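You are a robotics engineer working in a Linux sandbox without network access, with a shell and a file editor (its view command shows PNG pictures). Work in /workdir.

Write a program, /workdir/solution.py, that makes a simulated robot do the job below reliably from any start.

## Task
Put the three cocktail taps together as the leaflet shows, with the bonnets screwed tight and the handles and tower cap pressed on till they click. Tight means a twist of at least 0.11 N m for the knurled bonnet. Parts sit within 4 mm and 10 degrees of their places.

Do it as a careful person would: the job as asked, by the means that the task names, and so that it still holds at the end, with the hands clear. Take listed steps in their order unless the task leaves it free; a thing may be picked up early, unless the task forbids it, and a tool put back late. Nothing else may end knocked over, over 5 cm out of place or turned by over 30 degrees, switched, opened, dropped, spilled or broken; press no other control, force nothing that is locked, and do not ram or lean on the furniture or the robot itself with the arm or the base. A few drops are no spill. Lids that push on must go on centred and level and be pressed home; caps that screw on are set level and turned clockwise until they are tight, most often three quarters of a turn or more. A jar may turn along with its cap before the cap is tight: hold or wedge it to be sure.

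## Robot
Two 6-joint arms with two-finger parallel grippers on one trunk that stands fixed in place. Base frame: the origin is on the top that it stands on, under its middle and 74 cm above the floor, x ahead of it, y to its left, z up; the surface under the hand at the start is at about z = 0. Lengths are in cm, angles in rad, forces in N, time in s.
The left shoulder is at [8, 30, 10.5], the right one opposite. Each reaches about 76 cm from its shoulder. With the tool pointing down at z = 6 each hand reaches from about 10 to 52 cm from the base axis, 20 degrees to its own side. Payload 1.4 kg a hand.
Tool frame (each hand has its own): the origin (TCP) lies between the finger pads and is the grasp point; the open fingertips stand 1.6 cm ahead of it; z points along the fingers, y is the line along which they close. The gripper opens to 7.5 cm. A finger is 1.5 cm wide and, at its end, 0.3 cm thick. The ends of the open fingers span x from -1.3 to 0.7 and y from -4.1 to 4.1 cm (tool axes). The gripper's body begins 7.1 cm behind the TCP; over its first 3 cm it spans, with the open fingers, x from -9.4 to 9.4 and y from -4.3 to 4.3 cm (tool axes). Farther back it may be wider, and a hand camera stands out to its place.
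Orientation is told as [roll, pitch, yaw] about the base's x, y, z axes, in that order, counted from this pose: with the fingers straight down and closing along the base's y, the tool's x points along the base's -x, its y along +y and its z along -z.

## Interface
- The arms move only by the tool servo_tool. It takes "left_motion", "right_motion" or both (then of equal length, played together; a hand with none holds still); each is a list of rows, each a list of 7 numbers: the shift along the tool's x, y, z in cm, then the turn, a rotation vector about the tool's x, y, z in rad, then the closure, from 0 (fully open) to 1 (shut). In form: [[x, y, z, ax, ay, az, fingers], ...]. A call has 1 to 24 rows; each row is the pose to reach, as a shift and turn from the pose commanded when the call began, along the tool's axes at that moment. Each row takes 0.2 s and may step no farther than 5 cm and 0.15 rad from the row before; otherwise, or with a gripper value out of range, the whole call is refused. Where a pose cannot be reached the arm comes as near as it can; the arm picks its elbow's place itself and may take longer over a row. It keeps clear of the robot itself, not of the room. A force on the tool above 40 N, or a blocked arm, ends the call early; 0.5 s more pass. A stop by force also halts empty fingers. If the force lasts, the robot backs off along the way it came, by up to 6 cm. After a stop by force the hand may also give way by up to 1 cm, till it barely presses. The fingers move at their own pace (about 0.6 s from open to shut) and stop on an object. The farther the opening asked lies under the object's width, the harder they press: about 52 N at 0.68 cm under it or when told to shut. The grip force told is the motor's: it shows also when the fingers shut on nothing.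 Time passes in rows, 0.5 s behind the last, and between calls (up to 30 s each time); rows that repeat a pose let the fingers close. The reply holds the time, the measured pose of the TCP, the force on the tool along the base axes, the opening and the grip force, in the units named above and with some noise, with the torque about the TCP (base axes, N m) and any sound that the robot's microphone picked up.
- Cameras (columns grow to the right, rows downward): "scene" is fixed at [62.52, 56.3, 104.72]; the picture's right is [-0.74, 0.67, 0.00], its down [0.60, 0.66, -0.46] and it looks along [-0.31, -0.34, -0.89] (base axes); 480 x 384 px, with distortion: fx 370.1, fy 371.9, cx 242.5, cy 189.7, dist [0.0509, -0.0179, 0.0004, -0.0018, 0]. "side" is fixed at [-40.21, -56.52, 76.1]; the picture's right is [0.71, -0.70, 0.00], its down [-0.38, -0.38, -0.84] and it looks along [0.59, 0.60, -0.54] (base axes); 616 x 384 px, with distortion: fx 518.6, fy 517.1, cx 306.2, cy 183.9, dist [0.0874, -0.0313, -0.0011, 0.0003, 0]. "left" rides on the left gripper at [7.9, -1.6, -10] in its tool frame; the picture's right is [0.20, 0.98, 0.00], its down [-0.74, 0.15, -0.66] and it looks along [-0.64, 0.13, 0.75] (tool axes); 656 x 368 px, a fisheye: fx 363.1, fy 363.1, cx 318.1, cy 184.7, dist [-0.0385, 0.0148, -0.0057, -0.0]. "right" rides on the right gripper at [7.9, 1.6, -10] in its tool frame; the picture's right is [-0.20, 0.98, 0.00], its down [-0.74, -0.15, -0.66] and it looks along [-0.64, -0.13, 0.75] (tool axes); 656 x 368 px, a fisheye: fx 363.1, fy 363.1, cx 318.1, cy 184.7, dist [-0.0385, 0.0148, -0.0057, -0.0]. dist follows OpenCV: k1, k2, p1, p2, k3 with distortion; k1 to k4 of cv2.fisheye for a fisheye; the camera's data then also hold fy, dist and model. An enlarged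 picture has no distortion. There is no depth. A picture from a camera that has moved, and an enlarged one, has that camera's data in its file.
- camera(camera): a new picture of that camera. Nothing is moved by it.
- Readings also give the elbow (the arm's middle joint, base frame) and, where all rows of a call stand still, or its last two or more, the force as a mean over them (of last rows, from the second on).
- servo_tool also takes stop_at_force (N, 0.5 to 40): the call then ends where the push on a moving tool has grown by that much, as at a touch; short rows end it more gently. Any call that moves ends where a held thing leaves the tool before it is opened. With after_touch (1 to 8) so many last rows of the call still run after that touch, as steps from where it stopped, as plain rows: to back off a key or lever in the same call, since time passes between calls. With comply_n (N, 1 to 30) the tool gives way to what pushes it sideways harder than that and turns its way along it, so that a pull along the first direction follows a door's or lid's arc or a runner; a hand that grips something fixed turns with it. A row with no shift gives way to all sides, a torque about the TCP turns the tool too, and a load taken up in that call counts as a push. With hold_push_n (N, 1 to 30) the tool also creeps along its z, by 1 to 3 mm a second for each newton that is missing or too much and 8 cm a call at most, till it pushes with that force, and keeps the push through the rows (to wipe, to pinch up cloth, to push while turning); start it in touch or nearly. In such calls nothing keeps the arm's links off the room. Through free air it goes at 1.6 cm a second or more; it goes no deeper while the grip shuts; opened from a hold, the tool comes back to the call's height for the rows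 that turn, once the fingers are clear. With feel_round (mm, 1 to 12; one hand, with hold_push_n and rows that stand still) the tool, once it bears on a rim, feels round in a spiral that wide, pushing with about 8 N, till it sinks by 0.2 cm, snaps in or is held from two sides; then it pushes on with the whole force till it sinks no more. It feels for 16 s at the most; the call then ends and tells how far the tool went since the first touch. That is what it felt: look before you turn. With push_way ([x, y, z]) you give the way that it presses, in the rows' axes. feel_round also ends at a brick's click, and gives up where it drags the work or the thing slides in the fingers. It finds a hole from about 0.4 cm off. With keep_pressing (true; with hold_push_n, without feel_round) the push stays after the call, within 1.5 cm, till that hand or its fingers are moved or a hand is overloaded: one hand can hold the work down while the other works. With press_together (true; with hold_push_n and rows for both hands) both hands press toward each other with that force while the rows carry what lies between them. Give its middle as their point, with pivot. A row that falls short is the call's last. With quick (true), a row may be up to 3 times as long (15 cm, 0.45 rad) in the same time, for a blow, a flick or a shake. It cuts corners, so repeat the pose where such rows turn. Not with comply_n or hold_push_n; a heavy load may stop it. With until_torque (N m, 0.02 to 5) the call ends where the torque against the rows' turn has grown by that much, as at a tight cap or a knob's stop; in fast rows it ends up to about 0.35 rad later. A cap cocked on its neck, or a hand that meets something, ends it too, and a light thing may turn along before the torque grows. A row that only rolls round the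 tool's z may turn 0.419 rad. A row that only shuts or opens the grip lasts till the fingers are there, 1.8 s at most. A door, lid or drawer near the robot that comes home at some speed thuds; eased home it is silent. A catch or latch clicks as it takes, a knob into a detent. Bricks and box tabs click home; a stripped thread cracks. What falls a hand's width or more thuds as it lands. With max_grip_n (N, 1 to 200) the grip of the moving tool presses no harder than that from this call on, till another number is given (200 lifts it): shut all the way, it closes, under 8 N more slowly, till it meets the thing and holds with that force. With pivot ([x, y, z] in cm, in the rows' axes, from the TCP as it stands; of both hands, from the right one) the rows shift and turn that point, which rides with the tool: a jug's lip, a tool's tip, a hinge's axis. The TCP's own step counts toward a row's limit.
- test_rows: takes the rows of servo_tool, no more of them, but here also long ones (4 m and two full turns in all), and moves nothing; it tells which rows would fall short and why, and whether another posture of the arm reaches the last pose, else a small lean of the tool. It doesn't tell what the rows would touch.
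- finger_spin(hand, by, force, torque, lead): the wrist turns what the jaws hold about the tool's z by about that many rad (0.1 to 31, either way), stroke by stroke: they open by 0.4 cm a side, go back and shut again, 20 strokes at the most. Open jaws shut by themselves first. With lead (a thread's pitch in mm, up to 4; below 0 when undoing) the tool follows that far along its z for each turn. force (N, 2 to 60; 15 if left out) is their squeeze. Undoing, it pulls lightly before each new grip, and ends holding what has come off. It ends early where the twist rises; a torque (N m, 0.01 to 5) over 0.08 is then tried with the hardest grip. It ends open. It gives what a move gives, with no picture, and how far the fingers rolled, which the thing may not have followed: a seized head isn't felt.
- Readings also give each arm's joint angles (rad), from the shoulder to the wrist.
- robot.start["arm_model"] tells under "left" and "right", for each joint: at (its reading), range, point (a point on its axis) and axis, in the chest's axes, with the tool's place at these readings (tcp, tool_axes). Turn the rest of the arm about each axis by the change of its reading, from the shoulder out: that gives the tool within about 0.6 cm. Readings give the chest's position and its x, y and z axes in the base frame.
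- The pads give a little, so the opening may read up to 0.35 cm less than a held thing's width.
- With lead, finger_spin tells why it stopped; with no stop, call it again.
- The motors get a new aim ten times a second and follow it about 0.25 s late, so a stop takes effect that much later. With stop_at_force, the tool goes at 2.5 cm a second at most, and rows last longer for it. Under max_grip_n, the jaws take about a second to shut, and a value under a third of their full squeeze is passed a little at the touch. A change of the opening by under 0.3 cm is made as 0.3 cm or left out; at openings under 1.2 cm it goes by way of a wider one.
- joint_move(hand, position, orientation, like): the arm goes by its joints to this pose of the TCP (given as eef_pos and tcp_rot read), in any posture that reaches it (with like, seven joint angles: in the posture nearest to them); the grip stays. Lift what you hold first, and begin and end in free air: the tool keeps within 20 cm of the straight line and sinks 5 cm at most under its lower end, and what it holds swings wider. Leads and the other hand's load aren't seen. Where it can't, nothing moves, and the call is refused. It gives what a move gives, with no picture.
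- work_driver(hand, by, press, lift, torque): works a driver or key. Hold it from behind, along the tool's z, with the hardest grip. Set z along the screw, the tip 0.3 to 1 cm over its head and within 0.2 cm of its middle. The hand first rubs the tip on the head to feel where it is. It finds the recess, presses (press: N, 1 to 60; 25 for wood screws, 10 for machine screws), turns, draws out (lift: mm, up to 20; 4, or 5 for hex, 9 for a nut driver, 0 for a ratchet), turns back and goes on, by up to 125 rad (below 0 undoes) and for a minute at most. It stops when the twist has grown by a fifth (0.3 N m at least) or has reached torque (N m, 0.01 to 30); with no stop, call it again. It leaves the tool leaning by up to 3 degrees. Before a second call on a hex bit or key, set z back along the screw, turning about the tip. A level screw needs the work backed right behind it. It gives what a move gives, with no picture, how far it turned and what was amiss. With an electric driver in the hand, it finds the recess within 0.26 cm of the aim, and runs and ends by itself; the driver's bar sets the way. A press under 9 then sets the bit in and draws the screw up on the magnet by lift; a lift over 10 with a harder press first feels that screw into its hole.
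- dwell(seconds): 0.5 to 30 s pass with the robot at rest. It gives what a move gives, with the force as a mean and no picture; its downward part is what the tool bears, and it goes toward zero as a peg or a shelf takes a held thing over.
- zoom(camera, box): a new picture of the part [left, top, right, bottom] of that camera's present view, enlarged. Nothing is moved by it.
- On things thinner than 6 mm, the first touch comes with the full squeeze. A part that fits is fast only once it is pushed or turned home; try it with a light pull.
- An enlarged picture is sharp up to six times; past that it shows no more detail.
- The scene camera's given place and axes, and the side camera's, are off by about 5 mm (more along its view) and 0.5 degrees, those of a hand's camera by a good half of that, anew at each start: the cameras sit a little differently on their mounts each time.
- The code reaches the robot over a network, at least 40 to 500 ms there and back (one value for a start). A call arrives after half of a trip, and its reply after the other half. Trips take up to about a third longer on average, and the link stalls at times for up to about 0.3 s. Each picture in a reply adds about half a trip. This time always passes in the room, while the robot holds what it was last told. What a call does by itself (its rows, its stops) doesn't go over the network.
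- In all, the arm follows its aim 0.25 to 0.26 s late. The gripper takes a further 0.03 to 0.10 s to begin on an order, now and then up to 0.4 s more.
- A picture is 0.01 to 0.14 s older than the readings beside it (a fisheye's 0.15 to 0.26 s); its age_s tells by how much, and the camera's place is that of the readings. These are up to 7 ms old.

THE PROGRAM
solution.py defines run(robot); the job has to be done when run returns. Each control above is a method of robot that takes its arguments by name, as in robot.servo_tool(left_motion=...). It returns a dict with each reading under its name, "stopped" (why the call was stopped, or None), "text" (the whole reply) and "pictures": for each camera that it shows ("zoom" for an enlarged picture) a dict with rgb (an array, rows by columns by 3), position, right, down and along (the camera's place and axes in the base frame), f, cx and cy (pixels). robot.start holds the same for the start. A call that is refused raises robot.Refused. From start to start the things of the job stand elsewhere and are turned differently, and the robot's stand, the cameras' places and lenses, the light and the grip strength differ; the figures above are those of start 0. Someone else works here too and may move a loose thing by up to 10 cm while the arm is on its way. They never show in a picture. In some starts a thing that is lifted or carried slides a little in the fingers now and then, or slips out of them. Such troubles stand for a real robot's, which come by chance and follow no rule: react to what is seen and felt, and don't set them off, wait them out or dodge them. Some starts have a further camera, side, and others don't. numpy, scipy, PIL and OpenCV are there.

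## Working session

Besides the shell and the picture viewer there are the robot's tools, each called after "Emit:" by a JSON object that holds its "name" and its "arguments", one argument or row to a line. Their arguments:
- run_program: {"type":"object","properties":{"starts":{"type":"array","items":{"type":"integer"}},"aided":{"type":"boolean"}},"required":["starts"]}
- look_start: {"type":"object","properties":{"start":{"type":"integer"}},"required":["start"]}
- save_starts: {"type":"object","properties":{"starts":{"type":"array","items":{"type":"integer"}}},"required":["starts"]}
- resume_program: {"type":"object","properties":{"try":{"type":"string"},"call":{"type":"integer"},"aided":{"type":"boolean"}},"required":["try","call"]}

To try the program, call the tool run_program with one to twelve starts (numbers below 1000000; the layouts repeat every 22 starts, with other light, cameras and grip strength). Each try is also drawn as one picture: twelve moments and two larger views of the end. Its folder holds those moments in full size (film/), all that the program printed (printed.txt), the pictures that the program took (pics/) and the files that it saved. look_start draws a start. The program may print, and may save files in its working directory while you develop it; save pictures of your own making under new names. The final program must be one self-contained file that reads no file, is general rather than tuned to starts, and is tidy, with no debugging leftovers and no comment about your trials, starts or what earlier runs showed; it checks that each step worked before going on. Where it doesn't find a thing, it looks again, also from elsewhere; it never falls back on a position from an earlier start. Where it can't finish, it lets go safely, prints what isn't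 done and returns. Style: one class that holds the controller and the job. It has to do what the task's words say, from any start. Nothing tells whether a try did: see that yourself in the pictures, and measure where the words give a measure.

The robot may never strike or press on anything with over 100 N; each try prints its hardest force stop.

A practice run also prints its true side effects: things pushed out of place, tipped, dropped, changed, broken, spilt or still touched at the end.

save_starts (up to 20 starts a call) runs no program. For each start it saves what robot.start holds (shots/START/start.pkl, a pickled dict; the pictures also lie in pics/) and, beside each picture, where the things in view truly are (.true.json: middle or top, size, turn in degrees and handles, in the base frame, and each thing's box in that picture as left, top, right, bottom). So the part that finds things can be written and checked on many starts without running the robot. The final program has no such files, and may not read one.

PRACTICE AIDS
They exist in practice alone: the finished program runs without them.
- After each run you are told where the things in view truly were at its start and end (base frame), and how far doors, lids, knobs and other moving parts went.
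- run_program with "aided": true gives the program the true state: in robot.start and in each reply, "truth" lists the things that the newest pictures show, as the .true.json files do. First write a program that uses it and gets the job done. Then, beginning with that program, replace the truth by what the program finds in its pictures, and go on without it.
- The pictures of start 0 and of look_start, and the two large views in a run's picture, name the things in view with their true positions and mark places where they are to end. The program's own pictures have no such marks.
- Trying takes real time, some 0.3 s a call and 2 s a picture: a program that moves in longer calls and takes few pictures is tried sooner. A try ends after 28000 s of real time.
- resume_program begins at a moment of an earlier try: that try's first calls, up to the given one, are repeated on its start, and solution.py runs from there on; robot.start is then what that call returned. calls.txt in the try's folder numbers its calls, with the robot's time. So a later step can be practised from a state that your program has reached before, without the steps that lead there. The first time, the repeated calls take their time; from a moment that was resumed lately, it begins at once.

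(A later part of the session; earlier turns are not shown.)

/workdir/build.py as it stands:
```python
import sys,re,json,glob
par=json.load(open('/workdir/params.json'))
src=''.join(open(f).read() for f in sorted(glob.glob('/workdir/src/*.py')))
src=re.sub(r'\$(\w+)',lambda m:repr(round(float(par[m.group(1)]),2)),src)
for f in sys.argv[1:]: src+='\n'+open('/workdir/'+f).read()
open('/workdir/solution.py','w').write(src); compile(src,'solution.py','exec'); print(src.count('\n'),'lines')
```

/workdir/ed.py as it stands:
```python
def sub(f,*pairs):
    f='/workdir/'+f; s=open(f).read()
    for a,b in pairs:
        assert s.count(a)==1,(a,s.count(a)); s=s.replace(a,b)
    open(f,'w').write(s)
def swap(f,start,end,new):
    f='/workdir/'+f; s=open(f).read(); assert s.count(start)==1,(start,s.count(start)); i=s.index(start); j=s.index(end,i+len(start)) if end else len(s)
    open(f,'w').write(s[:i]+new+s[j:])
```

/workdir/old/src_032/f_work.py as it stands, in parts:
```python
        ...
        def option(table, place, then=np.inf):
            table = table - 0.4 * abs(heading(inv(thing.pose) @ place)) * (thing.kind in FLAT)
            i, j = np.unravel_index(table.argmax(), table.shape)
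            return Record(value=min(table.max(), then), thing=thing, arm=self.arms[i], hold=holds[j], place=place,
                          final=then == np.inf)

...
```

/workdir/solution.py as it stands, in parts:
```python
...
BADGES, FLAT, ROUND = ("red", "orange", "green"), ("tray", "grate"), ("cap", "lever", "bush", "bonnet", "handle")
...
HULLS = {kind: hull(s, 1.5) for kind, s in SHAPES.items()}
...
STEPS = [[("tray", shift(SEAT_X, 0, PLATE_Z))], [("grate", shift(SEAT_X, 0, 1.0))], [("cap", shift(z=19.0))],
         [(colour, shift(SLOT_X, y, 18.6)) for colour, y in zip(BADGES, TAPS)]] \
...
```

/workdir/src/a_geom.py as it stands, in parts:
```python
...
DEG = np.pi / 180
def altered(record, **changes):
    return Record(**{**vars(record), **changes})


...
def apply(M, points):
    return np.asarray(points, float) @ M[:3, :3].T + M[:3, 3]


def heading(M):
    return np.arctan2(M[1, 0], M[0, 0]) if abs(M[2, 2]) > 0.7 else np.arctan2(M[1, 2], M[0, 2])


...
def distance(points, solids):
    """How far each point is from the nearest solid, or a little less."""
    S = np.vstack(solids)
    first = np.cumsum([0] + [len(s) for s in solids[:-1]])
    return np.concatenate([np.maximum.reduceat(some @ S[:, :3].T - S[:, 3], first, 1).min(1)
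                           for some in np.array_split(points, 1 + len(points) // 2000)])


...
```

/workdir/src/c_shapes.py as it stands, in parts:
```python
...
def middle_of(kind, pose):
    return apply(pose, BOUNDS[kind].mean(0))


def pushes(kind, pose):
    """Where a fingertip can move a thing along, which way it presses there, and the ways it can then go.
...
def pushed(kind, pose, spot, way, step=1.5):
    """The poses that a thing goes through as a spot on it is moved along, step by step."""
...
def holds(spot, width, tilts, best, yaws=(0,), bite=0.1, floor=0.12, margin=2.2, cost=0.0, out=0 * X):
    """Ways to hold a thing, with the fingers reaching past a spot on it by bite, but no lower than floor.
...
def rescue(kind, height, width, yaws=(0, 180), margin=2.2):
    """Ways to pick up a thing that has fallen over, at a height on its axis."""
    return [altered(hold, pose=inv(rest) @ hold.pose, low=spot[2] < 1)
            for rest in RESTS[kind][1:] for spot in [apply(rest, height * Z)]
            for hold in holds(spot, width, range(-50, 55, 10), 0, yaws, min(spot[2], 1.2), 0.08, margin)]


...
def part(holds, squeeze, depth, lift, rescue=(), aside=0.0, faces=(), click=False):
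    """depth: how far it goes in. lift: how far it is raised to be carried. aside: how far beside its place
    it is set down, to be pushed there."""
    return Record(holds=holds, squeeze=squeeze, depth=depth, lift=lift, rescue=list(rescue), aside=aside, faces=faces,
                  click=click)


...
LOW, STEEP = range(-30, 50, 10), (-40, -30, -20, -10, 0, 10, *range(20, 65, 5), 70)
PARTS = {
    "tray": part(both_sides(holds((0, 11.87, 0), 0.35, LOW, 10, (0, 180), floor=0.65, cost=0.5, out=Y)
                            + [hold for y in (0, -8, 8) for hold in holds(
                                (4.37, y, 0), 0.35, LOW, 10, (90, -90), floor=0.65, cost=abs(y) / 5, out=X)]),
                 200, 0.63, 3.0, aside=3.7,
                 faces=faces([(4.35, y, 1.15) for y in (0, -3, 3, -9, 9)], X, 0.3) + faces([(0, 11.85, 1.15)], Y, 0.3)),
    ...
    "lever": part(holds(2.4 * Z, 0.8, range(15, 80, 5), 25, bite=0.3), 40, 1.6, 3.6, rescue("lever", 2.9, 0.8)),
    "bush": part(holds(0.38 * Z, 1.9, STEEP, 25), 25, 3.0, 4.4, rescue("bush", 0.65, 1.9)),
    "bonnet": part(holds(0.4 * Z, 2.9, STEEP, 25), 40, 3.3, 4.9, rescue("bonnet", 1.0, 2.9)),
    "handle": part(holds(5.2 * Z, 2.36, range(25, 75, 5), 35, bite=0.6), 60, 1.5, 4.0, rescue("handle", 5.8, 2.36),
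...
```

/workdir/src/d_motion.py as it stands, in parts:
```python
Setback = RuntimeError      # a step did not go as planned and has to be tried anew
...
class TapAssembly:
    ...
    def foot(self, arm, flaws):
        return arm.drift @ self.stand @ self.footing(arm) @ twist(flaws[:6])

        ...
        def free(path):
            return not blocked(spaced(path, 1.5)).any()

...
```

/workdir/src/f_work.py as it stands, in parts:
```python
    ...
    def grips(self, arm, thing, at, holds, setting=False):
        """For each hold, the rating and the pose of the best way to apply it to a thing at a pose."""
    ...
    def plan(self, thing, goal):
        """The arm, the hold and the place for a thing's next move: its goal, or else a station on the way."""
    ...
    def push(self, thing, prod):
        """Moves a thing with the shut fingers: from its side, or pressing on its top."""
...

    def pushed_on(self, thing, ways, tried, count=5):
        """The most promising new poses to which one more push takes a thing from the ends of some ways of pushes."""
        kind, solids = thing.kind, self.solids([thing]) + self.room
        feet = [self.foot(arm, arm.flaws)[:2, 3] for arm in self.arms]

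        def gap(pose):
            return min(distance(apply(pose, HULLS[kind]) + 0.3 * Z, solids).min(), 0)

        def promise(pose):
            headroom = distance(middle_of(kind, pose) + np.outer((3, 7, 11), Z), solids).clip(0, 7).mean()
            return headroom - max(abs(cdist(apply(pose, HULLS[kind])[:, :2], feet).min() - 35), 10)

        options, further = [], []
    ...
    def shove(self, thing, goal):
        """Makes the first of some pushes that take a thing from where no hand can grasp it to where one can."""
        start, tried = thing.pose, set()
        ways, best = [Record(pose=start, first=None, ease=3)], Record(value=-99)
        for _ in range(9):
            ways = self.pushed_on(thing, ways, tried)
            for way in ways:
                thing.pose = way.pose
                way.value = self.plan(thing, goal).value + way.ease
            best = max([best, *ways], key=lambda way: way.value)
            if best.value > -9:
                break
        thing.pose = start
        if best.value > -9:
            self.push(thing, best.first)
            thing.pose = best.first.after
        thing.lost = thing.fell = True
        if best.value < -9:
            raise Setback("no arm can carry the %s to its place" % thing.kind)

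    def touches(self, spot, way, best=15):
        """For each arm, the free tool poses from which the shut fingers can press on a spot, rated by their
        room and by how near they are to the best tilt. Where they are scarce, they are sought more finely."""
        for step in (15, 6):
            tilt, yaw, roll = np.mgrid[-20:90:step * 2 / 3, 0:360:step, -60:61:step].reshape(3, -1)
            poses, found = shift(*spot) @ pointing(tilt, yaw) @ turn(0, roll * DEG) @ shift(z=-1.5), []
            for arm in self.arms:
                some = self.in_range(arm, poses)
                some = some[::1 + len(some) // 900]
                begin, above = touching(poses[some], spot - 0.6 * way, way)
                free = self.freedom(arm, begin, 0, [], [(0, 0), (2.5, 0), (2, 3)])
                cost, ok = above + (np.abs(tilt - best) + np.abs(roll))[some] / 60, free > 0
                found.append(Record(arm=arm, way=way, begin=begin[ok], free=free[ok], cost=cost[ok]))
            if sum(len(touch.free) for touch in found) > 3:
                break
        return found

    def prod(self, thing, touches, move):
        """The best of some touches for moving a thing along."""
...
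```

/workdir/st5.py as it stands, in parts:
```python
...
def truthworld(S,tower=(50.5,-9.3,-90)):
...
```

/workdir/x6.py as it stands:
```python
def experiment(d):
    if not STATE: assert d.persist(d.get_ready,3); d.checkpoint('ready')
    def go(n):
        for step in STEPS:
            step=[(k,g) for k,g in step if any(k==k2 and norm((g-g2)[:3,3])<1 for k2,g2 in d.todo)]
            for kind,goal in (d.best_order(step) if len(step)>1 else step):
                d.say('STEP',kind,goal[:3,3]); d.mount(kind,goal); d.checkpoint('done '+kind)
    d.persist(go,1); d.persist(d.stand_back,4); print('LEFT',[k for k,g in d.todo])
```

```bash
cd /workdir && export OMP_NUM_THREADS=1; cat > e1.py <<'E'
from ed import *
sub('src/c_shapes.py',('''    "bush": part(holds(0.38 * Z, 1.9, STEEP, 25), 25,''','''    "bush": part(holds(0.38 * Z, 1.9, (*STEEP, 57), 25), 25,'''),
('''part(holds(0.4 * Z, 2.9, STEEP, 25), 40, 3.3, 4.9, rescue("bonnet", 1.0, 2.9)),''','''part(holds(0.4 * Z, 2.9, STEEP, 25) + holds(1.2 * Z, 2.9, (56, 58), 25), 40, 3.3, 4.9,
                   rescue("bonnet", 1.0, 2.9)),'''))
sub('src/f_work.py',('''    def pushed_on(self, thing, ways, tried, count=5):
        """The most promising new poses to which one more push takes a thing from the ends of some ways of pushes."""
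        kind, solids = thing.kind, self.solids([thing]) + self.room
        feet = [self.foot(arm, arm.flaws)[:2, 3] for arm in self.arms]
''','''    def pushed_on(self, thing, ways, arms, tried, count=5):
        """The new poses, nearest to some arms and in the open, to which one more push takes a thing
        from the ends of some ways of pushes."""
        kind, solids = thing.kind, self.solids([thing]) + self.room
        feet = [self.foot(arm, arm.flaws)[:2, 3] for arm in arms]
'''),('''        for _ in range(9):
            ways = self.pushed_on(thing, ways, tried)''','''        arms = [arm for arm in self.arms if self.grips(arm, thing, goal, PARTS[thing.kind].holds, True)[0].max() > 0]
        for _ in range(9):
            ways = self.pushed_on(thing, ways, arms or self.arms, tried)'''))
E
python3 e1.py; (timeout 500 python3 st5.py 9 8 > a.txt 2>&1 &) ; timeout 500 python3 st5.py 16 8 > b.txt 2>&1; sleep 20; cat a.txt; echo; cat b.txt
```

```text
   push left side tip [69.6 14.9  1.6] r 65.3 z [ 0.66 -0.05 -0.75] way [-0.2  6.   0. ] v 1.9 q [-0.21  1.07  0.47  0.85 -0.09 -0.82] -> [77.  15.2] -17 10
   push left side tip [67.5 17.7  1.6] r 62.7 z [ 0.62 -0.17 -0.77] way [-8.6  2.7  0. ] v 2.0 q [-0.19  1.    0.56  0.85  0.05  0.06] -> [68.4 17.9] -17 4
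tra:l30x(0.4)
   push right drag tip [69.8 -8.5  2.6] r 67.3 z [ 0.65  0.44 -0.62] way [ 0.9 -2.9  0. ] v 2.5 q [ 0.25  1.1   0.46  0.68 -0.27 -0.  ] -> [78.  -4.1] 28 107
   push right drag tip [67.7 -5.9  2.7] r 66.3 z [ 0.51  0.65 -0.56] way [-2.7 -1.4  0. ] v 1.7 q [ 0.23  1.11  0.47  0.67 -0.55 -0.02] -> [75.3 -5. ] 31 94
   push right drag tip [ 68.5 -13.    2.6] r 64.8 z [ 0.77  0.15 -0.62] way [3.  0.1 0. ] v 1.2 q [ 0.3   0.89  0.85  0.47  0.09 -0.14] -> [77.1 -4.1] 40 93
   push right drag tip [ 71.5 -12.9   2.6] r 67.7 z [ 0.74  0.2  -0.64] way [-3.  -0.5  0. ] v 2.3 q [ 0.25  1.1   0.44  0.7  -0.01 -0.  ] -> [75.3 -5.5] 32 132

   push left side tip [70.1 11.   1.6] r 66.9 z [ 0.49 -0.56 -0.66] way [-3.9  8.1  0. ] v 1.4 q [-0.23  1.02  0.67  0.68  0.45  1.54] -> [73.7 16.8] -1 6
tra:l40x(0.2)
   push left drag tip [70.5  0.4  2.7] r 71.0 z [ 0.67 -0.59 -0.45] way [ 3.3 11.5  0. ] v 1.2 q [-0.31  1.18  0.49  0.37  0.36 -0.58] -> [77.2  1.9] -53 53
   push left drag tip [73.6 11.5  2.6] r 70.1 z [ 0.71 -0.35 -0.61] way [-7.3  9.5  0. ] v 2.4 q [-0.28  1.13  0.46  0.62  0.14  1.  ] -> [71.5 12.2] -43 32
   push left drag tip [62.3 16.8  2.5] r 57.8 z [ 0.62 -0.17 -0.77] way [-11.7   2.7   0. ] v 3.4 q [-0.22  0.74  1.01  0.67  0.02  0.03] -> [60.3 16.2] -36 20
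   push left drag tip [54.2 24.6  2.5] r 48.5 z [ 0.62 -0.17 -0.77] way [ 1.2 11.9  0. ] v 3.4 q [-0.08  0.39  1.56  0.47  0.12  0.14] -> [57.6 26.3] -59 6
gra:l40(0.4)
cap:r45(2.7),p3.1
red:l55R>(-0.8),l90R(0.4)
ora:l60(1.8)
gre:l55R(3.1)
lev:l55(1.9)
bus:l35>(-0.3)[21s],l55(0.9)[26s]
bon:l35>(-0.3)[23s],l58(0.8)[17s],sl7
han:l65(2.8),p3.4
```

```bash
cd /workdir && pkill -f st5.py; export OMP_NUM_THREADS=1; cat > t1.py <<'E'
from st5 import *
d=truthworld(9); B=inv(d.stand)
for t in d.things: print(t.kind,(B@t.pose)[:3,3].round(1),round(heading(B@t.pose)/DEG))
for kind,goal in sum(STEPS[:1],[]):
    t=next(t for t in d.things if t.kind==kind and not t.done); t.pose=goal; t.done=t.placed=True
t=next(t for t in d.things if t.kind=='grate'); goal=STEPS[1][0][1]
P=pushes('grate',t.pose)
for spot,press,ways in P:
    T=d.touches(spot,press,45 if press[2] else 15)
    print(apply(B,spot).round(1),(B[:3,:3]@press).round(1),[(x.arm.name,len(x.free),x.free.max(initial=0).round(1)) for x in T],[ (B[:3,:3]@w).round(1)[:2].tolist() for w in ways if d.prod(t,T,3*w).value>-9])
ways=[Record(pose=t.pose,first=None,ease=3)]; tried=set()
for n in range(7):
    t0=time.time(); ways=d.pushed_on(t,ways,d.arms[:1],tried); t1=time.time(); o=[]
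    for w in ways:
        t.pose=w.pose; o.append(((B@w.pose)[:2,3].round(1).tolist(),round(heading(B@w.pose)/DEG)+90,round(w.promise,1),round(w.ease,1),round(d.plan(t,goal).value,1)))
    print(round(t1-t0),round(time.time()-t1),str(o).replace('np.float64',''))
E
time python3 t1.py
```

```text
tower [50.5 -9.3  0. ] -90
leaflet [ 87.2 -23.3   0. ] -87
rack [ 24.2 -18.6   0. ] -106
tray [79. 12.  0.] -88
grate [78.4 -2.8  0. ] -73
red [ 24.2 -18.6   1.4] -106
handle [ 22.8 -23.6   1.4] -106
lever [ 25.6 -13.6   0.5] -106
bush [45.8 19.6  0. ] -94
orange [ 17.4 -16.7   1.4] -106
handle [ 16.  -21.7   1.4] -106
lever [ 18.8 -11.7   0.5] -106
bush [19.5  6.8  0. ] -57
green [ 30.9 -20.6   1.4] -106
handle [ 29.5 -25.6   1.4] -106
lever [ 32.3 -15.6   0.5] -106
bush [26.5 -1.7  0. ] -54
cap [ 70.6 -17.1   0. ] -94
bonnet [21.7 -1.9  0. ] -64
bonnet [23.  15.6  0. ] -78
bonnet [12.  17.6  0. ] 0
[88.4  0.3  2.1] [1.  0.3 0. ] [('left', 0, np.float64(0.0)), ('right', 0, np.float64(0.0))] []
[89.4  0.6  2.1] [-1.  -0.3  0. ] [('left', 0, np.float64(0.0)), ('right', 0, np.float64(0.0))] []
[67.4 -6.2  2.1] [1.  0.3 0. ] [('left', 0, np.float64(0.0)), ('right', 5, np.float64(2.7))] [[1.0, 0.3]]
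[68.4 -5.9  2.1] [-1.  -0.3  0. ] [('left', 0, np.float64(0.0)), ('right', 10, np.float64(2.5))] []
[88.6  1.6  2.1] [ 0.3 -1.   0. ] [('left', 0, np.float64(0.0)), ('right', 0, np.float64(0.0))] []
[89.3 -0.7  2.1] [-0.3  1.   0. ] [('left', 0, np.float64(0.0)), ('right', 0, np.float64(0.0))] []
[67.5 -4.9  2.1] [ 0.3 -1.   0. ] [('left', 0, np.float64(0.0)), ('right', 0, np.float64(0.0))] []
[68.2 -7.2  2.1] [-0.3  1.   0. ] [('left', 0, np.float64(0.0)), ('right', 17, np.float64(2.6))] [[-0.3, 1.0]]
[67.7 -2.8  1.5] [ 0.  0. -1.] [('left', 1, np.float64(1.4)), ('right', 0, np.float64(0.0))] []
[87.2  3.1  1.5] [ 0.  0. -1.] [('left', 0, np.float64(0.0)), ('right', 0, np.float64(0.0))] []
[69.6 -8.7  1.5] [ 0.  0. -1.] [('left', 0, np.float64(0.0)), ('right', 18, np.float64(2.8))] [[0.3, -1.0], [0.7, -0.7], [1.0, -0.2], [1.0, 0.3], [0.7, 0.7], [0.2, 1.0], [-1.0, 0.2], [-1.0, -0.3], [-0.7, -0.7], [-0.2, -1.0]]
[89.1 -2.8  1.5] [ 0.  0. -1.] [('left', 0, np.float64(0.0)), ('right', 0, np.float64(0.0))] []
4 0 [([78.2, 1.5], -27, (-24.1), (0.3), (-100.2)), ([76.1, -4.6], 19, (-26.7), (2.5), (-100.1)), ([76.2, -3.4], 9, (-25.2), (1.0), (-100.1)), ([78.7, 0.1], -16, (-25.2), (0.3), (-100.1)), ([76.9, -4.6], 24, (-27.9), (2.5), (-100.2))]
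6 0 [([69.8, 7.2], -52, (-14.5), (0.3), (-100.4)), ([71.9, 5.5], -47, (-16.7), (0.3), (-100.3)), ([73.9, 11.0], -50, (-17.3), (0.3), (-100.3)), ([74.8, 8.4], -46, (-18.5), (0.3), (-100.3)), ([74.1, 3.9], -41, (-19.1), (0.3), (-100.3))]
8 2 [([63.3, 16.4], -43, (-5.4), (0.3), (-100.3)), ([64.0, 17.5], -43, (-5.9), (0.3), (-100.3)), ([63.7, 13.0], -27, (-7.3), (0.3), (-100.2)), ([65.3, 15.2], -38, (-7.3), (0.3), (-100.3)), ([64.2, 14.3], -52, (-7.5), (0.3), (-100.4))]
6 1 [([61.1, 18.4], -43, (-3.0), (0.3), (-100.3)), ([58.9, 20.4], -43, (-3.0), (0.3), (-100.3)), ([56.7, 22.5], -43, (-3.0), (0.3), (-100.3)), ([60.6, 15.0], -10, (-3.0), (0.3), (1.8)), ([60.8, 21.7], -47, (-3.0), (0.3), (-100.3))]
5 1 [([60.1, 16.7], -21, (-3.0), (0.3), (-100.1)), ([59.2, 16.2], -9, (-3.0), (0.3), (1.9)), ([57.8, 15.9], 1, (-3.0), (0.3), (2.0)), ([59.8, 21.0], -45, (-3.0), (0.3), (-100.3)), ([58.6, 23.7], -47, (-3.0), (0.3), (-100.3))]
5 1 [([54.5, 18.8], -21, (-3.0), (0.3), (1.7)), ([59.8, 15.9], -32, (-3.0), (0.3), (-100.2)), ([60.4, 17.5], -10, (-3.0), (0.3), (1.8)), ([61.1, 18.2], 1, (-3.0), (0.3), (1.9)), ([59.1, 21.8], -50, (-3.0), (0.3), (-100.3))]
6 0 [([54.2, 18.0], -32, (-3.0), (0.3), (-100.2)), ([55.5, 20.3], 1, (-3.0), (0.3), (1.9)), ([56.5, 21.1], 12, (-3.0), (0.3), (1.9)), ([54.2, 18.0], -10, (-3.0), (0.3), (1.9)), ([54.2, 16.9], 2, (-3.0), (0.3), (1.9))]
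real	0m49.524s
user	0m49.286s
sys	0m0.228s
```

```bash
cd /workdir && pkill -f st5.py; export OMP_NUM_THREADS=1; cat > e1.py <<'E'
from ed import *
swap('src/f_work.py','    def pushed_on(','    def touches(','''    def pushed_on(self, thing, ways, arm, tried, count=4):
        """The new poses, nearest to an arm and in the open, to which one more push takes a thing
        from the ends of some ways of pushes."""
        kind, solids = thing.kind, self.solids([thing]) + self.room
        foot = self.foot(arm, arm.flaws)[:2, 3]

        def gap(pose):
            return min(distance(apply(pose, HULLS[kind]) + 0.3 * Z, solids).min(), 0)

        def promise(pose):
            headroom = distance(middle_of(kind, pose) + np.outer((3, 7, 11), Z), solids).clip(0, 7).mean()
            return headroom - max(abs(norm(apply(pose, HULLS[kind])[:, :2] - foot, axis=1).min() - 35), 10)

        options, further = [], []
        for way in ways:
            for spot, press, towards in pushes(kind, way.pose):
                touch = Record(way=way, spot=spot, press=press, prods=None)
                for toward in towards:
                    passed = islice(pushed(kind, way.pose, spot, toward), 8 if press[2] else 6 if kind in FLAT else 4)
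                    free = list(takewhile(lambda pose, least=gap(way.pose) - 0.1: gap(pose) > least, passed))
                    options += [(promise(pose), pose, touch, 3 * n * toward) for n, pose in enumerate(free[1::2], 1)]
        for worth, pose, touch, move in sorted(options, key=lambda option: -option[0]):
            key, thing.pose = (arm.name, *(pose[:2] * [5, 5, 5, 0.4]).round().ravel()), touch.way.pose
            if len(further) < 3 * count and key not in tried:
                touch.prods = touch.prods or self.touches(touch.spot, touch.press, 45 if touch.press[2] else 15)
                prod = self.prod(thing, touch.prods, move)
                if prod.value > -9:
                    tried.add(key)
                    further.append(Record(pose=pose, first=touch.way.first or altered(prod, after=pose),
                                          ease=min(touch.way.ease, prod.value), promise=worth))
        return sorted(further, key=lambda way: -way.promise - way.ease)[:count]

    def shove(self, thing, goal):
        """Makes the first of some pushes that take a thing from where no hand can grasp it to where one can."""
        start, tried = thing.pose, set()
        searches, best = [[Record(pose=start, first=None, ease=3)]] * 2, Record(value=-99)
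        for _ in range(8):
            searches = [self.pushed_on(thing, ways, arm, tried) for arm, ways in zip(self.arms, searches)]
            for way in sum(searches, []):
                thing.pose = way.pose
                way.value = self.plan(thing, goal).value + way.ease
                best = max(best, way, key=lambda way: way.value)
            if best.value > -9:
                break
        thing.pose = start
        if best.value > -9:
            self.push(thing, best.first)
            thing.pose = best.first.after
        thing.lost = thing.fell = True
        if best.value < -9:
            raise Setback("no arm can carry the %s to its place" % thing.kind)

''')
E
python3 e1.py; (timeout 550 python3 st5.py 9 4 > a.txt 2>&1 &) ; timeout 550 python3 st5.py 16 4 > b.txt 2>&1; sleep 30; cat a.txt; echo; cat b.txt
```

```text
   push left side tip [69.6 14.9  1.6] r 65.3 z [ 0.66 -0.05 -0.75] way [-0.2  6.   0. ] v 1.9 q [-0.21  1.07  0.47  0.85 -0.09 -0.82] -> [77.  15.2] -17 11
   push left side tip [67.5 17.7  1.6] r 62.7 z [ 0.62 -0.17 -0.77] way [-8.6  2.7  0. ] v 2.0 q [-0.19  1.    0.56  0.85  0.05  0.06] -> [68.4 17.9] -17 4
tra:l30x(0.4)
   push left drag tip [68.1 -2.8  2.7] r 70.2 z [ 0.55 -0.73 -0.4 ] way [ 2.7 11.7  0. ] v 0.3 q [-0.32  1.22  0.45  0.36  0.55 -0.6 ] -> [78.2  1.5] -27 49
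   push left drag tip [70.4  8.5  2.6] r 67.9 z [ 0.44 -0.66 -0.61] way [-0.7 12.   0. ] v 2.1 q [-0.23  1.11  0.47  0.78  0.57  1.41] -> [73.9 11. ] -50 45
   push left drag tip [65.4 16.8  2.5] r 60.8 z [ 0.62 -0.17 -0.77] way [-11.8  -2.1   0. ] v 3.4 q [-0.21  0.88  0.75  0.78  0.03  0.04] -> [63.7 13. ] -27 17
   push left drag tip [56.3 20.3  2.5] r 51.3 z [ 0.62 -0.17 -0.77] way [-12.   -0.7   0. ] v 3.4 q [-0.18  0.49  1.42  0.51  0.05  0.06] -> [54.1 16.3] -1 7
gra:l40(1.9)
cap:r50(1.3),p3.1
red:l55R>(-0.8),l90R(0.4)
ora:l65(1.3)
gre:l55R(3.1)

   push left side tip [70.1 11.   1.6] r 66.9 z [ 0.49 -0.56 -0.66] way [-3.9  8.1  0. ] v 1.4 q [-0.23  1.02  0.67  0.68  0.45  1.54] -> [73.7 16.8] -1 7
tra:l40x(0.2)
   push left drag tip [70.5  0.4  2.7] r 71.0 z [ 0.67 -0.59 -0.45] way [ 3.3 11.5  0. ] v 1.2 q [-0.31  1.18  0.49  0.37  0.36 -0.58] -> [77.2  1.9] -53 62
   push left drag tip [73.6 11.5  2.6] r 70.1 z [ 0.71 -0.35 -0.61] way [-8.3  3.5  0. ] v 2.4 q [-0.28  1.13  0.46  0.62  0.14  1.  ] -> [72.1  7.3] -32 29
   push left drag tip [65.5 15.3  2.5] r 61.3 z [ 0.62 -0.17 -0.77] way [-7.6  4.8  0. ] v 3.4 q [-0.24  0.91  0.7   0.81  0.01  0.02] -> [65.5 13.1] -24 17
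   push left drag tip [57.9 20.1  2.5] r 52.8 z [ 0.62 -0.17 -0.77] way [-11.9  -1.2   0. ] v 3.4 q [-0.18  0.54  1.33  0.54  0.06  0.07] -> [55.8 16. ] 1 6
gra:l40(2.0)
cap:r45(2.7),p3.1
red:l55R>(-0.8),l90R(0.4)
ora:l60(1.8)
gre:l55R(3.1)
```

```bash
cd /workdir && cat src/e_look.py src/e_more.py
```

```text
    # ------------------------------------------------------------ looking

    def zoom(self, camera, middle, reach):
        size = np.array(camera.lens["rgb"].shape[1::-1])
        middle = np.clip(np.array([camera.lens["cx"], camera.lens["cy"]]) + middle, 30, size - 30)
        box = np.r_[np.maximum(middle - reach, 0), np.minimum(middle + reach, size)]
        view = make_view(self.call("zoom", camera=camera.name, box=[float(v) for v in box])["pictures"]["zoom"])
        view.camera = camera
        return view

    def snap(self, arm, point, half):
        """An enlarged picture by the arm's camera that takes in half a width about a point in the world."""
        x, y, z = apply(inv(self.tool(arm) @ arm.eye), point)
        f, r = arm.lens["f"], np.hypot(x, y)
        angle = np.arctan2(r, z)
        angle *= 1 + sum(k * angle ** (2 * i + 2) for i, k in enumerate(arm.lens["dist"]))
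        view = self.zoom(arm, f * angle * np.array([x, y]) / r, max(45, f * np.arctan2(half, np.hypot(r, z))))
        view.pose, view.joints = self.tool(arm) @ arm.eye, self.joints(arm)
        return view

    def look(self, camera, point, half, but=()):
        """The same by any camera, with all that may hide something in the picture."""
        if camera.name in SIDE:
            view = self.snap(camera, point, half)
        else:
            x, y, z = apply(inv(camera.pose), point)
            scale = camera.lens["f"] / z
            view = self.zoom(camera, np.array([x, y]) * scale, max(35, half * scale))
            view.pose = camera.pose
        view.screens = self.solids(but)
        for arm in self.arms:
            F = self.frames(arm, self.joints(arm))
            ends = [F[i][:3, 3] for i in range(5)] + [apply(F[6], (-4.35, 0, -7))]
            view.screens += [rod(a, b, 3.8, 6) for a, b in zip(ends, ends[1:3 if arm is camera else None])]
            bracket = [rod((0, 0, -12), (10.5, -1.8 * SIDE[arm.name], -11), 2.5, 6)] * (arm is not camera)
            view.screens += moved(F[6], fingers(self.reply[arm.name + "_width"]).solids + bracket)
        return view

    def pose_of(self, thing):
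        return next((self.tool(arm) @ thing.grip for arm in self.arms if arm.held is thing), thing.pose)

    def viewpoints(self, arm, point, near, far, gap=2.5, count=4000, alone=False):
        """Free postures in which the arm's camera has a point before it, and where the camera then is."""
        tilt, yaw, roll, u, v, depth = self.random.uniform((-25, 0, -25, -0.25, -0.35, near),
                                                           (65, 360, 25, 0.25, 0.05, far), (count, 6)).T
        rays = np.c_[u, v, np.ones(count)]
        poses = pointing(tilt, yaw) @ turn(0, roll * DEG)
        in_tool = apply(arm.eye, rays * (depth / norm(rays, axis=1))[:, None])
        poses[:, :3, 3] = point - (poses[:, :3, :3] @ in_tool[..., None])[..., 0]
        q = self.joints_for(arm, poses)
        ok = (self.gaps(arm, q, 7.5, arm.held, alone=alone).min(0) > gap) & ~near_any(q, arm.barred)
        return q[ok], poses[ok] @ arm.eye

    def parking(self, arm):
        return np.array([0.35 * SIDE[arm.name], -0.55, 1.55, 1.55, 0.0, 0.0])

    def use(self, arm):
        """Takes the other arm out of the way."""
        for other in self.arms:
            if other is not arm and np.abs(self.joints(other) - self.parking(other)).max() > 0.1:
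                self.travel(other, self.parking(other))
                other.drift = np.eye(4)

    def find_tower(self):
        """Sets the world frame on the tower, as the room's cameras show it."""
        views, tower = [self.zoom(camera, 0, 999) for camera in self.cameras], SHAPES["tower"]
        poses = [shift(x, y) @ turn(2, a * DEG) for x in (25, 55) for y in (-30, 0, 30) for a in range(0, 360, 12)]
        close = [search(tower, [M @ turn(2, a * DEG) for a in range(-9, 10, 3)], views, square(2.5, 0.5), 0.5)[0]
                 for _, M, _ in search(tower, poses, views, square(15, 1.5), 1.5, 4, 6)]
        M = max(close, key=lambda found: found[0])[1]
        seen = [fit(tower, M, [view], [1, 1, 0.7, 0.01, 0.01, 0.03], (3, 2, 1, 0.8)) for view in views]
        if max(s.match for s in seen) < 0.5:
            raise Setback("the tower was not found")
        self.stand = inv(levelled(max(seen, key=lambda s: s.match).pose, 0))
        for camera, view, s in zip(self.cameras, views, seen):
            camera.pose = (inv(s.pose) if s.match > 0.5 else self.stand) @ view.pose
        self.things = [thing_at("tower", np.eye(4))]
        for arm in self.arms:
            arm.flaws, arm.sights = USUAL_FLAWS, []
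        self.room = [np.array([[-1.0, 0, 0, -TABLE[1][0]]]), np.array([[0, -1.0, 0, -TABLE[1][1]]])] \
            + moved(self.stand, [cone(4.5, 0, 4.5, 10), rod((0, 0, 7), (-25, 0, 66), 3)] + [
                S for y in (30, -30) for S in moved(shift(6, y), [cone(4, 0, 6.5, 16), block((-3.6, -10, 0), (3.6, 10, 0.2))])])

    def gauge_camera(self, arm):
        """Finds how the camera sits on its mount, from its own fingers."""
        for _ in range(3):
            view = self.snap(arm, apply(self.tool(arm), (0, 0, -0.8)), 7)
            view.pose = arm.eye
            seen = fit(fingers(self.reply[arm.name + "_width"]), np.eye(4), [view], [0.3] * 3 + [0.005] * 3,
                       (16, 10, 6, 3, 1.5, 0.8), arm.eye)
            if seen.match > 0.7:
                arm.eye = inv(seen.pose) @ arm.eye
                return
            self.swing(arm, [self.joints(arm), self.joints(arm) - [0, 0, 0, 0.15, 0, 0]])
        raise Setback("the %s hand's camera does not show its fingers" % arm.name)

    def sight_tower(self, arm):
        """Takes a picture of the whole tower and learns the arm's flaws from it."""
        tower, pivot = SHAPES["tower"], shift(-7, 0, 10)
        view = self.look(arm, pivot[:3, 3], 22, self.things[:1])
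        ray = pivot[:3, 3] - view.pose[:3, 3]
        ray /= norm(ray)
        across = np.cross(ray, Z) / norm(np.cross(ray, Z))
        offsets = square(6, 0.6) @ [across, np.cross(ray, across), ray]
        starts = []
        for roll, depth in product((-6, -3, 0, 3, 6), (-1.5, 0, 1.5)):
            M = pivot @ twist(np.r_[depth * ray, roll * DEG * ray]) @ inv(pivot)
            table = scores(tower, M, [view], offsets, 0.6)
            starts.append((table.max(), shift(*offsets[table.argmax()]) @ M))
        starts.sort(key=lambda s: -s[0])
        seen = max((fit(tower, M, [view], [2] * 3 + [0.1] * 3, (8, 5, 3, 2, 1.2, 0.8), pivot) for _, M in starts[:4]),
                   key=lambda s: s.match)
        if seen.match > 0.72:
            seen.pose = seen.pose @ pivot
            self.learn(arm, view, seen, pivot, [0.05] * 3 + [0.002] * 3)
        return seen.match > 0.72

    def gauge_arm(self, arm):
        """Looks at the tower from postures that differ much, to learn where the hand truly is."""
        self.use(arm)
        q, eyes = self.viewpoints(arm, (-7, 0, 11), 24, 42, gap=4.5)
        q = q[eyes[:, 2, 3] > 22]
        far = 200 - norm((q - self.joints(arm)) * LEVERS, axis=1)
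        for n in range(min(8, len(q))):
            goal = q[far.argmax()]
            self.travel(arm, goal)
            if self.sight_tower(arm):
                self.search_views(self.panoramas([*self.cameras, arm]), ["leaflet"], False)
            if len(arm.sights) >= 4:
                return
            far = np.minimum(far if n else np.inf, norm((q - goal) * [1, 1, 1, 1, 1, 0.5], axis=1))
        if len(arm.sights) < 2:
            raise Setback("the %s hand's camera does not find the tower" % arm.name)

    # ------------------------------------------------------------ finding the loose things

    def solids(self, but=()):
        return [S for thing in self.things if not thing.lost and not any(thing is b for b in but)
                for S in moved(self.pose_of(thing), SHAPES[thing.kind].solids)]

    def occupied(self, points, things):
        """Which points lie within the outline of a thing or of the robot's stand, seen from above."""
        return np.any([distance(points * [1, 1, 0] + 0.1 * Z, self.room) < 0]
                      + [covers(thing, points) for thing in things if not thing.lost], 0)

    def floors(self, points, thing):
        """How high a missing thing would lie at each of the points; NaN where it cannot be, or be told from another."""
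        heights = np.where(self.occupied(points, []) | (norm((points - self.stand[:3, 3])[:, :2], axis=1) < 10), np.nan, 0)
        for other in self.things:
            if other.lost or other.pose[2, 3] > 10:
                continue
            if thing.fell and thing.kind not in FLAT and other.kind in TOPS:
                heights = np.maximum(heights, covers(other, points) * (other.pose[2, 3] + TOPS[other.kind]))
            elif not thing.fell and RANK.get(other.kind, 0) <= RANK.get(thing.kind, 99):
                heights[covers(other, points)] = np.nan
        return heights.round(1)

    def inspect(self, camera, thing, reach, aim=None, known=False):
        """Looks closely at a thing. Gives its pose, if it shows within reach of where it should be."""
        middle, size = shift(*middle_of(thing.kind, thing.pose)), np.ptp(BOUNDS[thing.kind], axis=0).max()
        view = self.look(camera, middle[:3, 3] if aim is None else aim,
                         norm(np.ptp(BOUNDS[thing.kind], axis=0)) / 2 + reach, [thing])
        yaws = (0,) if is_round(thing.kind, thing.pose) else (0, -4, 4)
        poses = [middle @ turn(2, a * DEG) @ inv(middle) @ thing.pose for a in yaws]
        if thing.fell and not known:
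            poses += [propped(thing.kind, pose, out, rise) for pose in poses for out in (X, -X, Y, -Y)
                      for rise in ((1, 2, 3) if thing.kind in FLAT else (0.7, 1.5)) if rise < size / 4.5]
        lean = 0.04 if thing.fell else 0.01
        seen = track(SHAPES[thing.kind], poses, view, reach, [1, 1, 0.3, lean, lean, 0.1 if len(yaws) > 1 else 1e-4],
                     inv(thing.pose) @ middle, True, 180 if thing.pose[2, 2] < 0.7 and not known else 12 * thing.fell)
        match, paint, share = PROOF[thing.kind]
        seen.sure = seen.match > match - 0.05 and seen.share > 0.2 if known \
            else seen.match > match and seen.paint >= paint and seen.share > share and self.stands_out(thing, seen)
        return seen

    @staticmethod
    def stands_out(thing, seen):
        """Whether a small fallen thing shows by edges of its own, not by those of what it lies on."""
        return not thing.fell or thing.kind in FLAT or seen.own > 0.36

    def scan(self, view, thing, count):
        """The likeliest poses in a view of a missing thing."""
        kind, spots, found = thing.kind, SPOTS.reshape(-1, 3), []
        size = np.ptp(BOUNDS[kind], axis=0)[:2].max()
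        step = np.clip(size / 16, 0.3, 1.5)
        half = step * round(min(20, 0.2 * view.pose[2, 3] / step))
        floors = self.floors(spots, thing)
        shown = shows(view, spots + np.outer(np.nan_to_num(floors) + 1, Z)).reshape(SPOTS.shape[:2])
        floors[~maximum_filter(shown, 1 + 2 * int(size / 9)).ravel()] = np.nan
        for floor, rest in product(np.unique(floors[floors > -1]), RESTS[kind] if thing.fell else [np.eye(4)]):
            mask = maximum_filter(np.pad((floors == floor).reshape(SPOTS.shape[:2]), 1), 1 + 2 * thing.fell)
            yaws = range(-32, 33, 8) if kind == "leaflet" else (0,) if is_round(kind, rest) \
                else range(0, 171 if kind in FLAT else 353, 8)
            rest = shift(*-middle_of(kind, rest)[:2] * thing.fell) @ rest
            poses = [shift(*tile + floor * Z) @ turn(2, a * DEG) @ rest for a in yaws
                     for tile in np.unique(np.round(spots[floors == floor] / (2 * half)), axis=0) * 2 * half]

            def allowed(places):
                return mask[tuple(np.clip((places[:, :2] - TABLE[0]) / 2 + 1.5, 0, np.add(SPOTS.shape[:2], 1))
                                  .astype(int).T)]

            found += search(SHAPES[kind], poses, [altered(view, screens=[])], square(half, step), step,
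                            count + 4 * thing.fell, max(2, size / 4), allowed, BOUNDS[kind].mean(0) * thing.fell)
        if thing.fell:
            found = [(self.merit(view, thing, M, step), M) for score, M, _ in found if score > 0.15]
        found.sort(key=lambda place: -place[0])
        return [M for score, M, *_ in found[:count] if score > (0 if thing.fell else LIKELY[kind])]

    def merit(self, view, thing, pose, step):
        """How far above doubt it is that a view shows a fallen thing within a step of a pose."""
        s, middle = SHAPES[thing.kind], shift(*middle_of(thing.kind, pose))
        widths = np.geomspace(1 + step * view.f / norm((middle - view.pose)[:3, 3]), 0.9, 4)
        seen = judged(s, fit(s, pose, [view], [0.5, 0.5, 0.2, 0.03, 0.03, 0.1], widths, inv(pose) @ middle), view)
        edges_found = seen.match if thing.kind in FLAT else seen.match / 2 + seen.own * 0.6
        return (edges_found + 0.3 * seen.paint - 0.4) * min(seen.share, 0.8) * self.possible(thing, seen.pose)

    def outlooks(self, cameras, thing, near, radius, count):
        """Views of where a thing may lie about a point, each of where earlier ones showed least."""
        spots = SPOTS[::2, ::2].reshape(-1, 3)
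        spots = spots + np.outer(self.floors(spots, thing) + 1, Z)
        spots = spots[spots[:, 2] > 0]
        need = np.exp(-np.square(norm(spots[:, :2] - near[:2], axis=1) / radius))
        around = np.exp(-np.square(cdist(spots, spots) / 12))
        for n in range(count):
            middle = spots[(around @ need).argmax()]
            for camera in cameras(middle):
                view = self.look(camera, middle, min(radius, 22))
                need[shows(view, spots)] *= 0.3
                yield view
            need[norm(spots - middle, axis=1) < 9] *= 0.5

    def overhead(self, point):
        """Brings the camera of a free hand high over a point. Gives its arm, if one gets there."""
        options = []
        for arm in self.arms:
            if arm.held is None:
                q, eyes = self.viewpoints(arm, point, 26, 45, alone=True)
                options += [(eye[2] / norm(eye - point) - norm((p - self.joints(arm)) * LEVERS) / 400, arm, p)
                            for p, eye in zip(q, eyes[:, :3, 3]) if not hidden(point[None], eye, self.solids())[0]]
        if not options:
            return []
        _, arm, q = max(options, key=lambda option: option[0])
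        self.go_and_look(arm, q)
        return [arm]

    def go_and_look(self, arm, q):
        self.use(arm)
        arm.drift = np.eye(4)
        self.travel(arm, q)
        self.open_to(arm, 7.5)

    def missing(self, kinds):
        return [thing for thing in self.things if thing.lost and thing.kind in kinds]

    def panoramas(self, cameras):
        return (self.look(camera, np.array([0, 0, 8.0]), 99) for camera in cameras)

    def search_views(self, views, kinds=LIKELY, confirming=True):
        """Goes through views till no thing of these kinds is missing."""
        while self.missing(kinds) and (view := next(views, None)):
            for kind in kinds:
                wanted = self.missing([kind])
                for M in self.scan(view, wanted[-1], len(wanted) + 2) if wanted else ():
                    if wanted and self.possible(wanted[-1], M):
                        seen = self.inspect(view.camera, altered(wanted[-1], pose=M), 1 if kind in ROUND else 5)
                        if seen.sure:
                            self.doubts += [(wanted[-1], wanted[-1].pose, seen)] * (kind != "leaflet")
                            self.note(wanted.pop(), seen)
            if confirming:
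                self.confirm()

    def note(self, thing, seen):
        """Takes a find down. Less striking things that were thought to stand at that place are missing again."""
        thing.pose, thing.lost = seen.pose if thing.fell else levelled(seen.pose, 0), False
        thing.tumbled |= thing.fell
        for other in self.things:
            if RANK.get(other.kind, 0) > RANK.get(thing.kind, 99) and not (other.lost or other.done or thing.fell):
                other.lost = covers(thing, other.pose[None, :3, 3])[0]

    def confirm(self):
        """Looks from elsewhere at the things that have shown only once. Those that do not show again are missing."""
        self.doubts.sort(key=lambda doubt: doubt[2].pose[1, 3])
        while self.doubts:
            thing, before, first = self.doubts[-1]
            if not thing.lost:
                reach = 1 if first.view.camera.name in SIDE else 3
                seen = self.inspect(self.face(thing, first.view.pose[:3, 3]), thing, reach, None, True)
                off = norm(middle_of(thing.kind, seen.pose) - middle_of(thing.kind, thing.pose))
                seen.sure &= not thing.fell or seen.share > 0.45 and seen.match > PROOF[thing.kind][0] - 0.02
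                thing.pose, thing.lost = before, True
                if seen.sure and off < reach + (1 if thing.kind in FLAT else 0.4) and self.possible(thing, seen.pose) \
                        and self.stands_out(thing, seen):
                    self.note(thing, seen)
                    if thing.kind == "stocked rack":
                        self.unpack(thing, (first, seen))
            self.doubts.pop()

    def possible(self, thing, pose):
        """Whether a thing seen at a pose is not another that is known, nor the rim of the tray's seat."""
        off, middle = inv(STEPS[0][0][1]) @ pose, middle_of(thing.kind, pose)[None]
        inside = thing.fell and distance(middle + 0.3 * Z, self.solids([thing]))[0] < 0
        return self.floors(middle, thing)[0] > -1 and not inside \
            and not (thing.kind == "tray" and norm(off[:2, 3]) < 2.5 and abs(off[0, 0]) > 0.99 and off[2, 3] < -0.25)

    def unpack(self, rack, sights):
        """Takes down what stands in the rack, the badges by their colours."""
        holders = [shift(0, y, 1.4) for y in RACK_ROW]
        colours = max(permutations(BADGES), key=lambda order: sum(
            painted(SHAPES[colour], seen.pose @ at, seen.view)[0] for colour, at in zip(order, holders) for seen in sights))
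        rack.kind = "rack"
        for colour, at in zip(colours, holders):
            self.things += [thing_at(kind, rack.pose @ at @ shift(x, 0, z))
                            for kind, x, z in ((colour, 0, 0), ("handle", 5.2, 0), ("lever", -5.2, -0.9))]

    def survey(self):
        """Finds all things, and meanwhile learns where the hands truly are."""
        self.things += [thing_at(kind, None) for kind in (*LIKELY, "bush", "bush", "bonnet", "bonnet")]
        self.doubts, middle = [], np.array([-10.0, 0, 0])
        self.search_views(self.panoramas(self.cameras), list(LIKELY)[:4], False)
        self.search_views(self.outlooks(lambda point: self.cameras, self.things[-1], middle, 40, 5), LIKELY, False)
        low, behind = block((-99, -99, 0), (99, 99, 10)), block((9, -99, 0), (99, 99, 28))
        for arm in self.arms:
            self.unseen = [low] + [behind] * len(self.missing(["leaflet"]))
            self.gauge_camera(arm)
            self.gauge_arm(arm)
        self.unseen = [low] + [behind] * len(self.missing(["leaflet"]))
        self.confirm()
        self.search_views(self.outlooks(self.overhead, thing_at("bonnet", None), middle, 40, 24))
        self.unseen = [behind] * len(self.missing(["leaflet"]))

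    def find_again(self, thing):
        """Looks for a thing that is not where it was: there again, near there, then all over the table."""
        near = np.array([-10.0, 0, 0]) if thing.pose is None else thing.pose[:3, 3] * [1, 1, 0]
        self.unseen.append(block((-99, -99, 0), (99, 99, 9)))
        if thing.pose is not None and not thing.fell:
            seen = self.inspect(self.face(thing), thing, 1, None, True)
            if seen.sure:
                thing.pose, thing.lost = seen.pose, False
        for cameras, radius, count in ((self.overhead, 14, 4), (lambda point: self.cameras, 14, 2),
                                       (self.overhead, 40, 14), (lambda point: self.cameras, 40, 5)):
            thing.fell |= thing.kind not in LIKELY and thing.lost
            self.search_views(self.outlooks(cameras, thing, near, radius, count), [thing.kind])
        self.unseen.pop()
        if thing.lost:
            thing.fell = thing.kind in PARTS
            raise Setback("the %s was not found" % thing.kind)
```

```bash
cd /workdir && pkill -f st5.py; python3 build.py devrun.py x6.py
```

```text
2319 lines
```

Emit:
{"name": "run_program", "arguments": {
  "starts": [75,60],
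  "aided": true
}}

```text
start 75: the program ran to its end; ended at 148 s after 95 calls; force stops 0; side effects: none; picture: runs/042_start75/film.png
truly, at the start (base frame, cm): drip tray middle [79.0, 12.0, 1.1], turned -178.0 degrees; drip grate middle [78.4, -2.8, 1.6], turned -163.0 degrees; negroni badge middle [24.2, -18.6, 4.7], turned 164.0 degrees; valve lever middle [32.3, -15.6, 2.8], turned 164.0 degrees; nylon bush middle [45.8, 19.6, 0.5], turned 176.0 degrees; spritz badge middle [17.4, -16.7, 4.7], turned 164.0 degrees; valve lever middle [25.6, -13.6, 2.8], turned 164.0 degrees; nylon bush middle [19.5, 6.8, 0.5], turned -147.0 degrees; mojito badge middle [30.9, -20.6, 4.7], turned 164.0 degrees; valve lever middle [18.9, -11.7, 2.8], turned 164.0 degrees; nylon bush middle [26.5, -1.7, 0.5], turned -144.0 degrees; tower cap middle [70.6, -17.1, 1.5], turned 176.0 degrees; knurled bonnet middle [21.7, -1.9, 1.1], turned -154.0 degrees; tap handle middle [29.4, -25.6, 5.5], turned 164.0 degrees; knurled bonnet middle [23.0, 15.6, 1.1], turned -168.0 degrees; tap handle middle [22.7, -23.6, 5.5], turned 164.0 degrees
truly, at the end (base frame, cm): drip tray middle [79.0, 12.0, 1.1], turned -178.0 degrees; drip grate middle [78.4, -2.8, 1.6], turned -163.0 degrees; negroni badge middle [24.2, -18.6, 4.7], turned 164.0 degrees; valve lever middle [32.3, -15.6, 2.8], turned 164.0 degrees; nylon bush middle [45.8, 19.6, 0.5], turned 176.0 degrees; spritz badge middle [17.4, -16.7, 4.7], turned 164.0 degrees; valve lever middle [25.6, -13.6, 2.8], turned 164.0 degrees; nylon bush middle [19.5, 6.8, 0.5], turned -147.0 degrees; mojito badge middle [30.9, -20.6, 4.7], turned 164.0 degrees; valve lever middle [18.9, -11.7, 2.8], turned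 164.0 degrees; nylon bush middle [26.5, -1.7, 0.5], turned -144.0 degrees; tower cap middle [70.6, -17.1, 1.5], turned 176.0 degrees; knurled bonnet middle [21.7, -1.9, 1.1], turned -154.0 degrees; tap handle middle [29.4, -25.6, 5.5], turned 164.0 degrees; knurled bonnet middle [23.0, 15.6, 1.1], turned -168.0 degrees; tap handle middle [22.7, -23.6, 5.5], turned 164.0 degrees
47 no hand's camera gets to face the tray
93 no hand's camera gets to face the tray
95 the right arm stopped on its way: stopped in row 9 (right hand): the arm was blocked (forearm on something outside); the commanded pose is now the measured one
Traceback (most recent call last):
  File "solution.py", line 2299, in run
    try: experiment(d)
         ~~~~~~~~~~^^^
  File "solution.py", line 2313, in experiment
    if not STATE: assert d.persist(d.get_ready,3); d.checkpoint('ready')
                         ~~~~~~~~~^^^^^^^^^^^^^^^
AssertionError

calls 95 real 167

start 60: the program ran to its end; ended at 95 s after 53 calls; force stops 0; side effects: none; picture: runs/042_start60/film.png
truly, at the start (base frame, cm): drip tray middle [78.7, 13.3, 1.1], turned -154.0 degrees; drip grate middle [79.1, -5.4, 1.6], turned 164.0 degrees; negroni badge middle [24.8, -10.6, 4.7], turned 179.0 degrees; valve lever middle [31.9, -5.5, 2.8], turned 179.0 degrees; nylon bush middle [34.9, 9.5, 0.5], turned -148.0 degrees; spritz badge middle [17.8, -10.5, 4.7], turned 179.0 degrees; valve lever middle [24.9, -5.4, 2.8], turned 179.0 degrees; nylon bush middle [23.0, 15.2, 0.5], turned -180.0 degrees; mojito badge middle [31.8, -10.7, 4.7], turned 179.0 degrees; valve lever middle [17.9, -5.3, 2.8], turned 179.0 degrees; nylon bush middle [10.9, 3.7, 0.5], turned -156.0 degrees; tower cap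 middle [69.2, -17.3, 1.5], turned -177.0 degrees; knurled bonnet middle [39.7, 17.6, 1.1], turned 177.0 degrees; tap handle middle [31.8, -15.9, 5.5], turned 179.0 degrees; knurled bonnet middle [27.5, 18.4, 1.1], turned 174.0 degrees; tap handle middle [24.8, -15.8, 5.5], turned 179.0 degrees
truly, at the end (base frame, cm): drip tray middle [78.7, 13.3, 1.1], turned -154.0 degrees; drip grate middle [79.1, -5.4, 1.6], turned 164.0 degrees; negroni badge middle [24.8, -10.6, 4.7], turned 179.0 degrees; valve lever middle [31.9, -5.5, 2.8], turned 179.0 degrees; nylon bush middle [34.9, 9.5, 0.5], turned -148.0 degrees; spritz badge middle [17.8, -10.5, 4.7], turned 179.0 degrees; valve lever middle [24.9, -5.4, 2.8], turned 179.0 degrees; nylon bush middle [23.0, 15.2, 0.5], turned -180.0 degrees; mojito badge middle [31.8, -10.7, 4.7], turned 179.0 degrees; valve lever middle [17.9, -5.3, 2.8], turned 179.0 degrees; nylon bush middle [10.9, 3.7, 0.5], turned -156.0 degrees; tower cap middle [69.2, -17.3, 1.5], turned -177.0 degrees; knurled bonnet middle [39.7, 17.6, 1.1], turned 177.0 degrees; tap handle middle [31.8, -15.9, 5.5], turned 179.0 degrees; knurled bonnet middle [27.5, 18.4, 1.1], turned 174.0 degrees; tap handle middle [24.8, -15.8, 5.5], turned 179.0 degrees
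49 no hand's camera gets to face the grate
51 the right arm stopped on its way: stopped in row 8 (right hand): the arm was blocked (forearm on something outside); the commanded pose is now the measured one
53 the right arm stopped on its way: stopped in row 2 (right hand): the arm was blocked (forearm on something outside); the commanded pose is now the measured one
Traceback (most recent call last):
  File "solution.py", line 2299, in run
    try: experiment(d)
         ~~~~~~~~~~^^^
  File "solution.py", line 2313, in experiment
    if not STATE: assert d.persist(d.get_ready,3); d.checkpoint('ready')
                         ~~~~~~~~~^^^^^^^^^^^^^^^
AssertionError

calls 53 real 97
```

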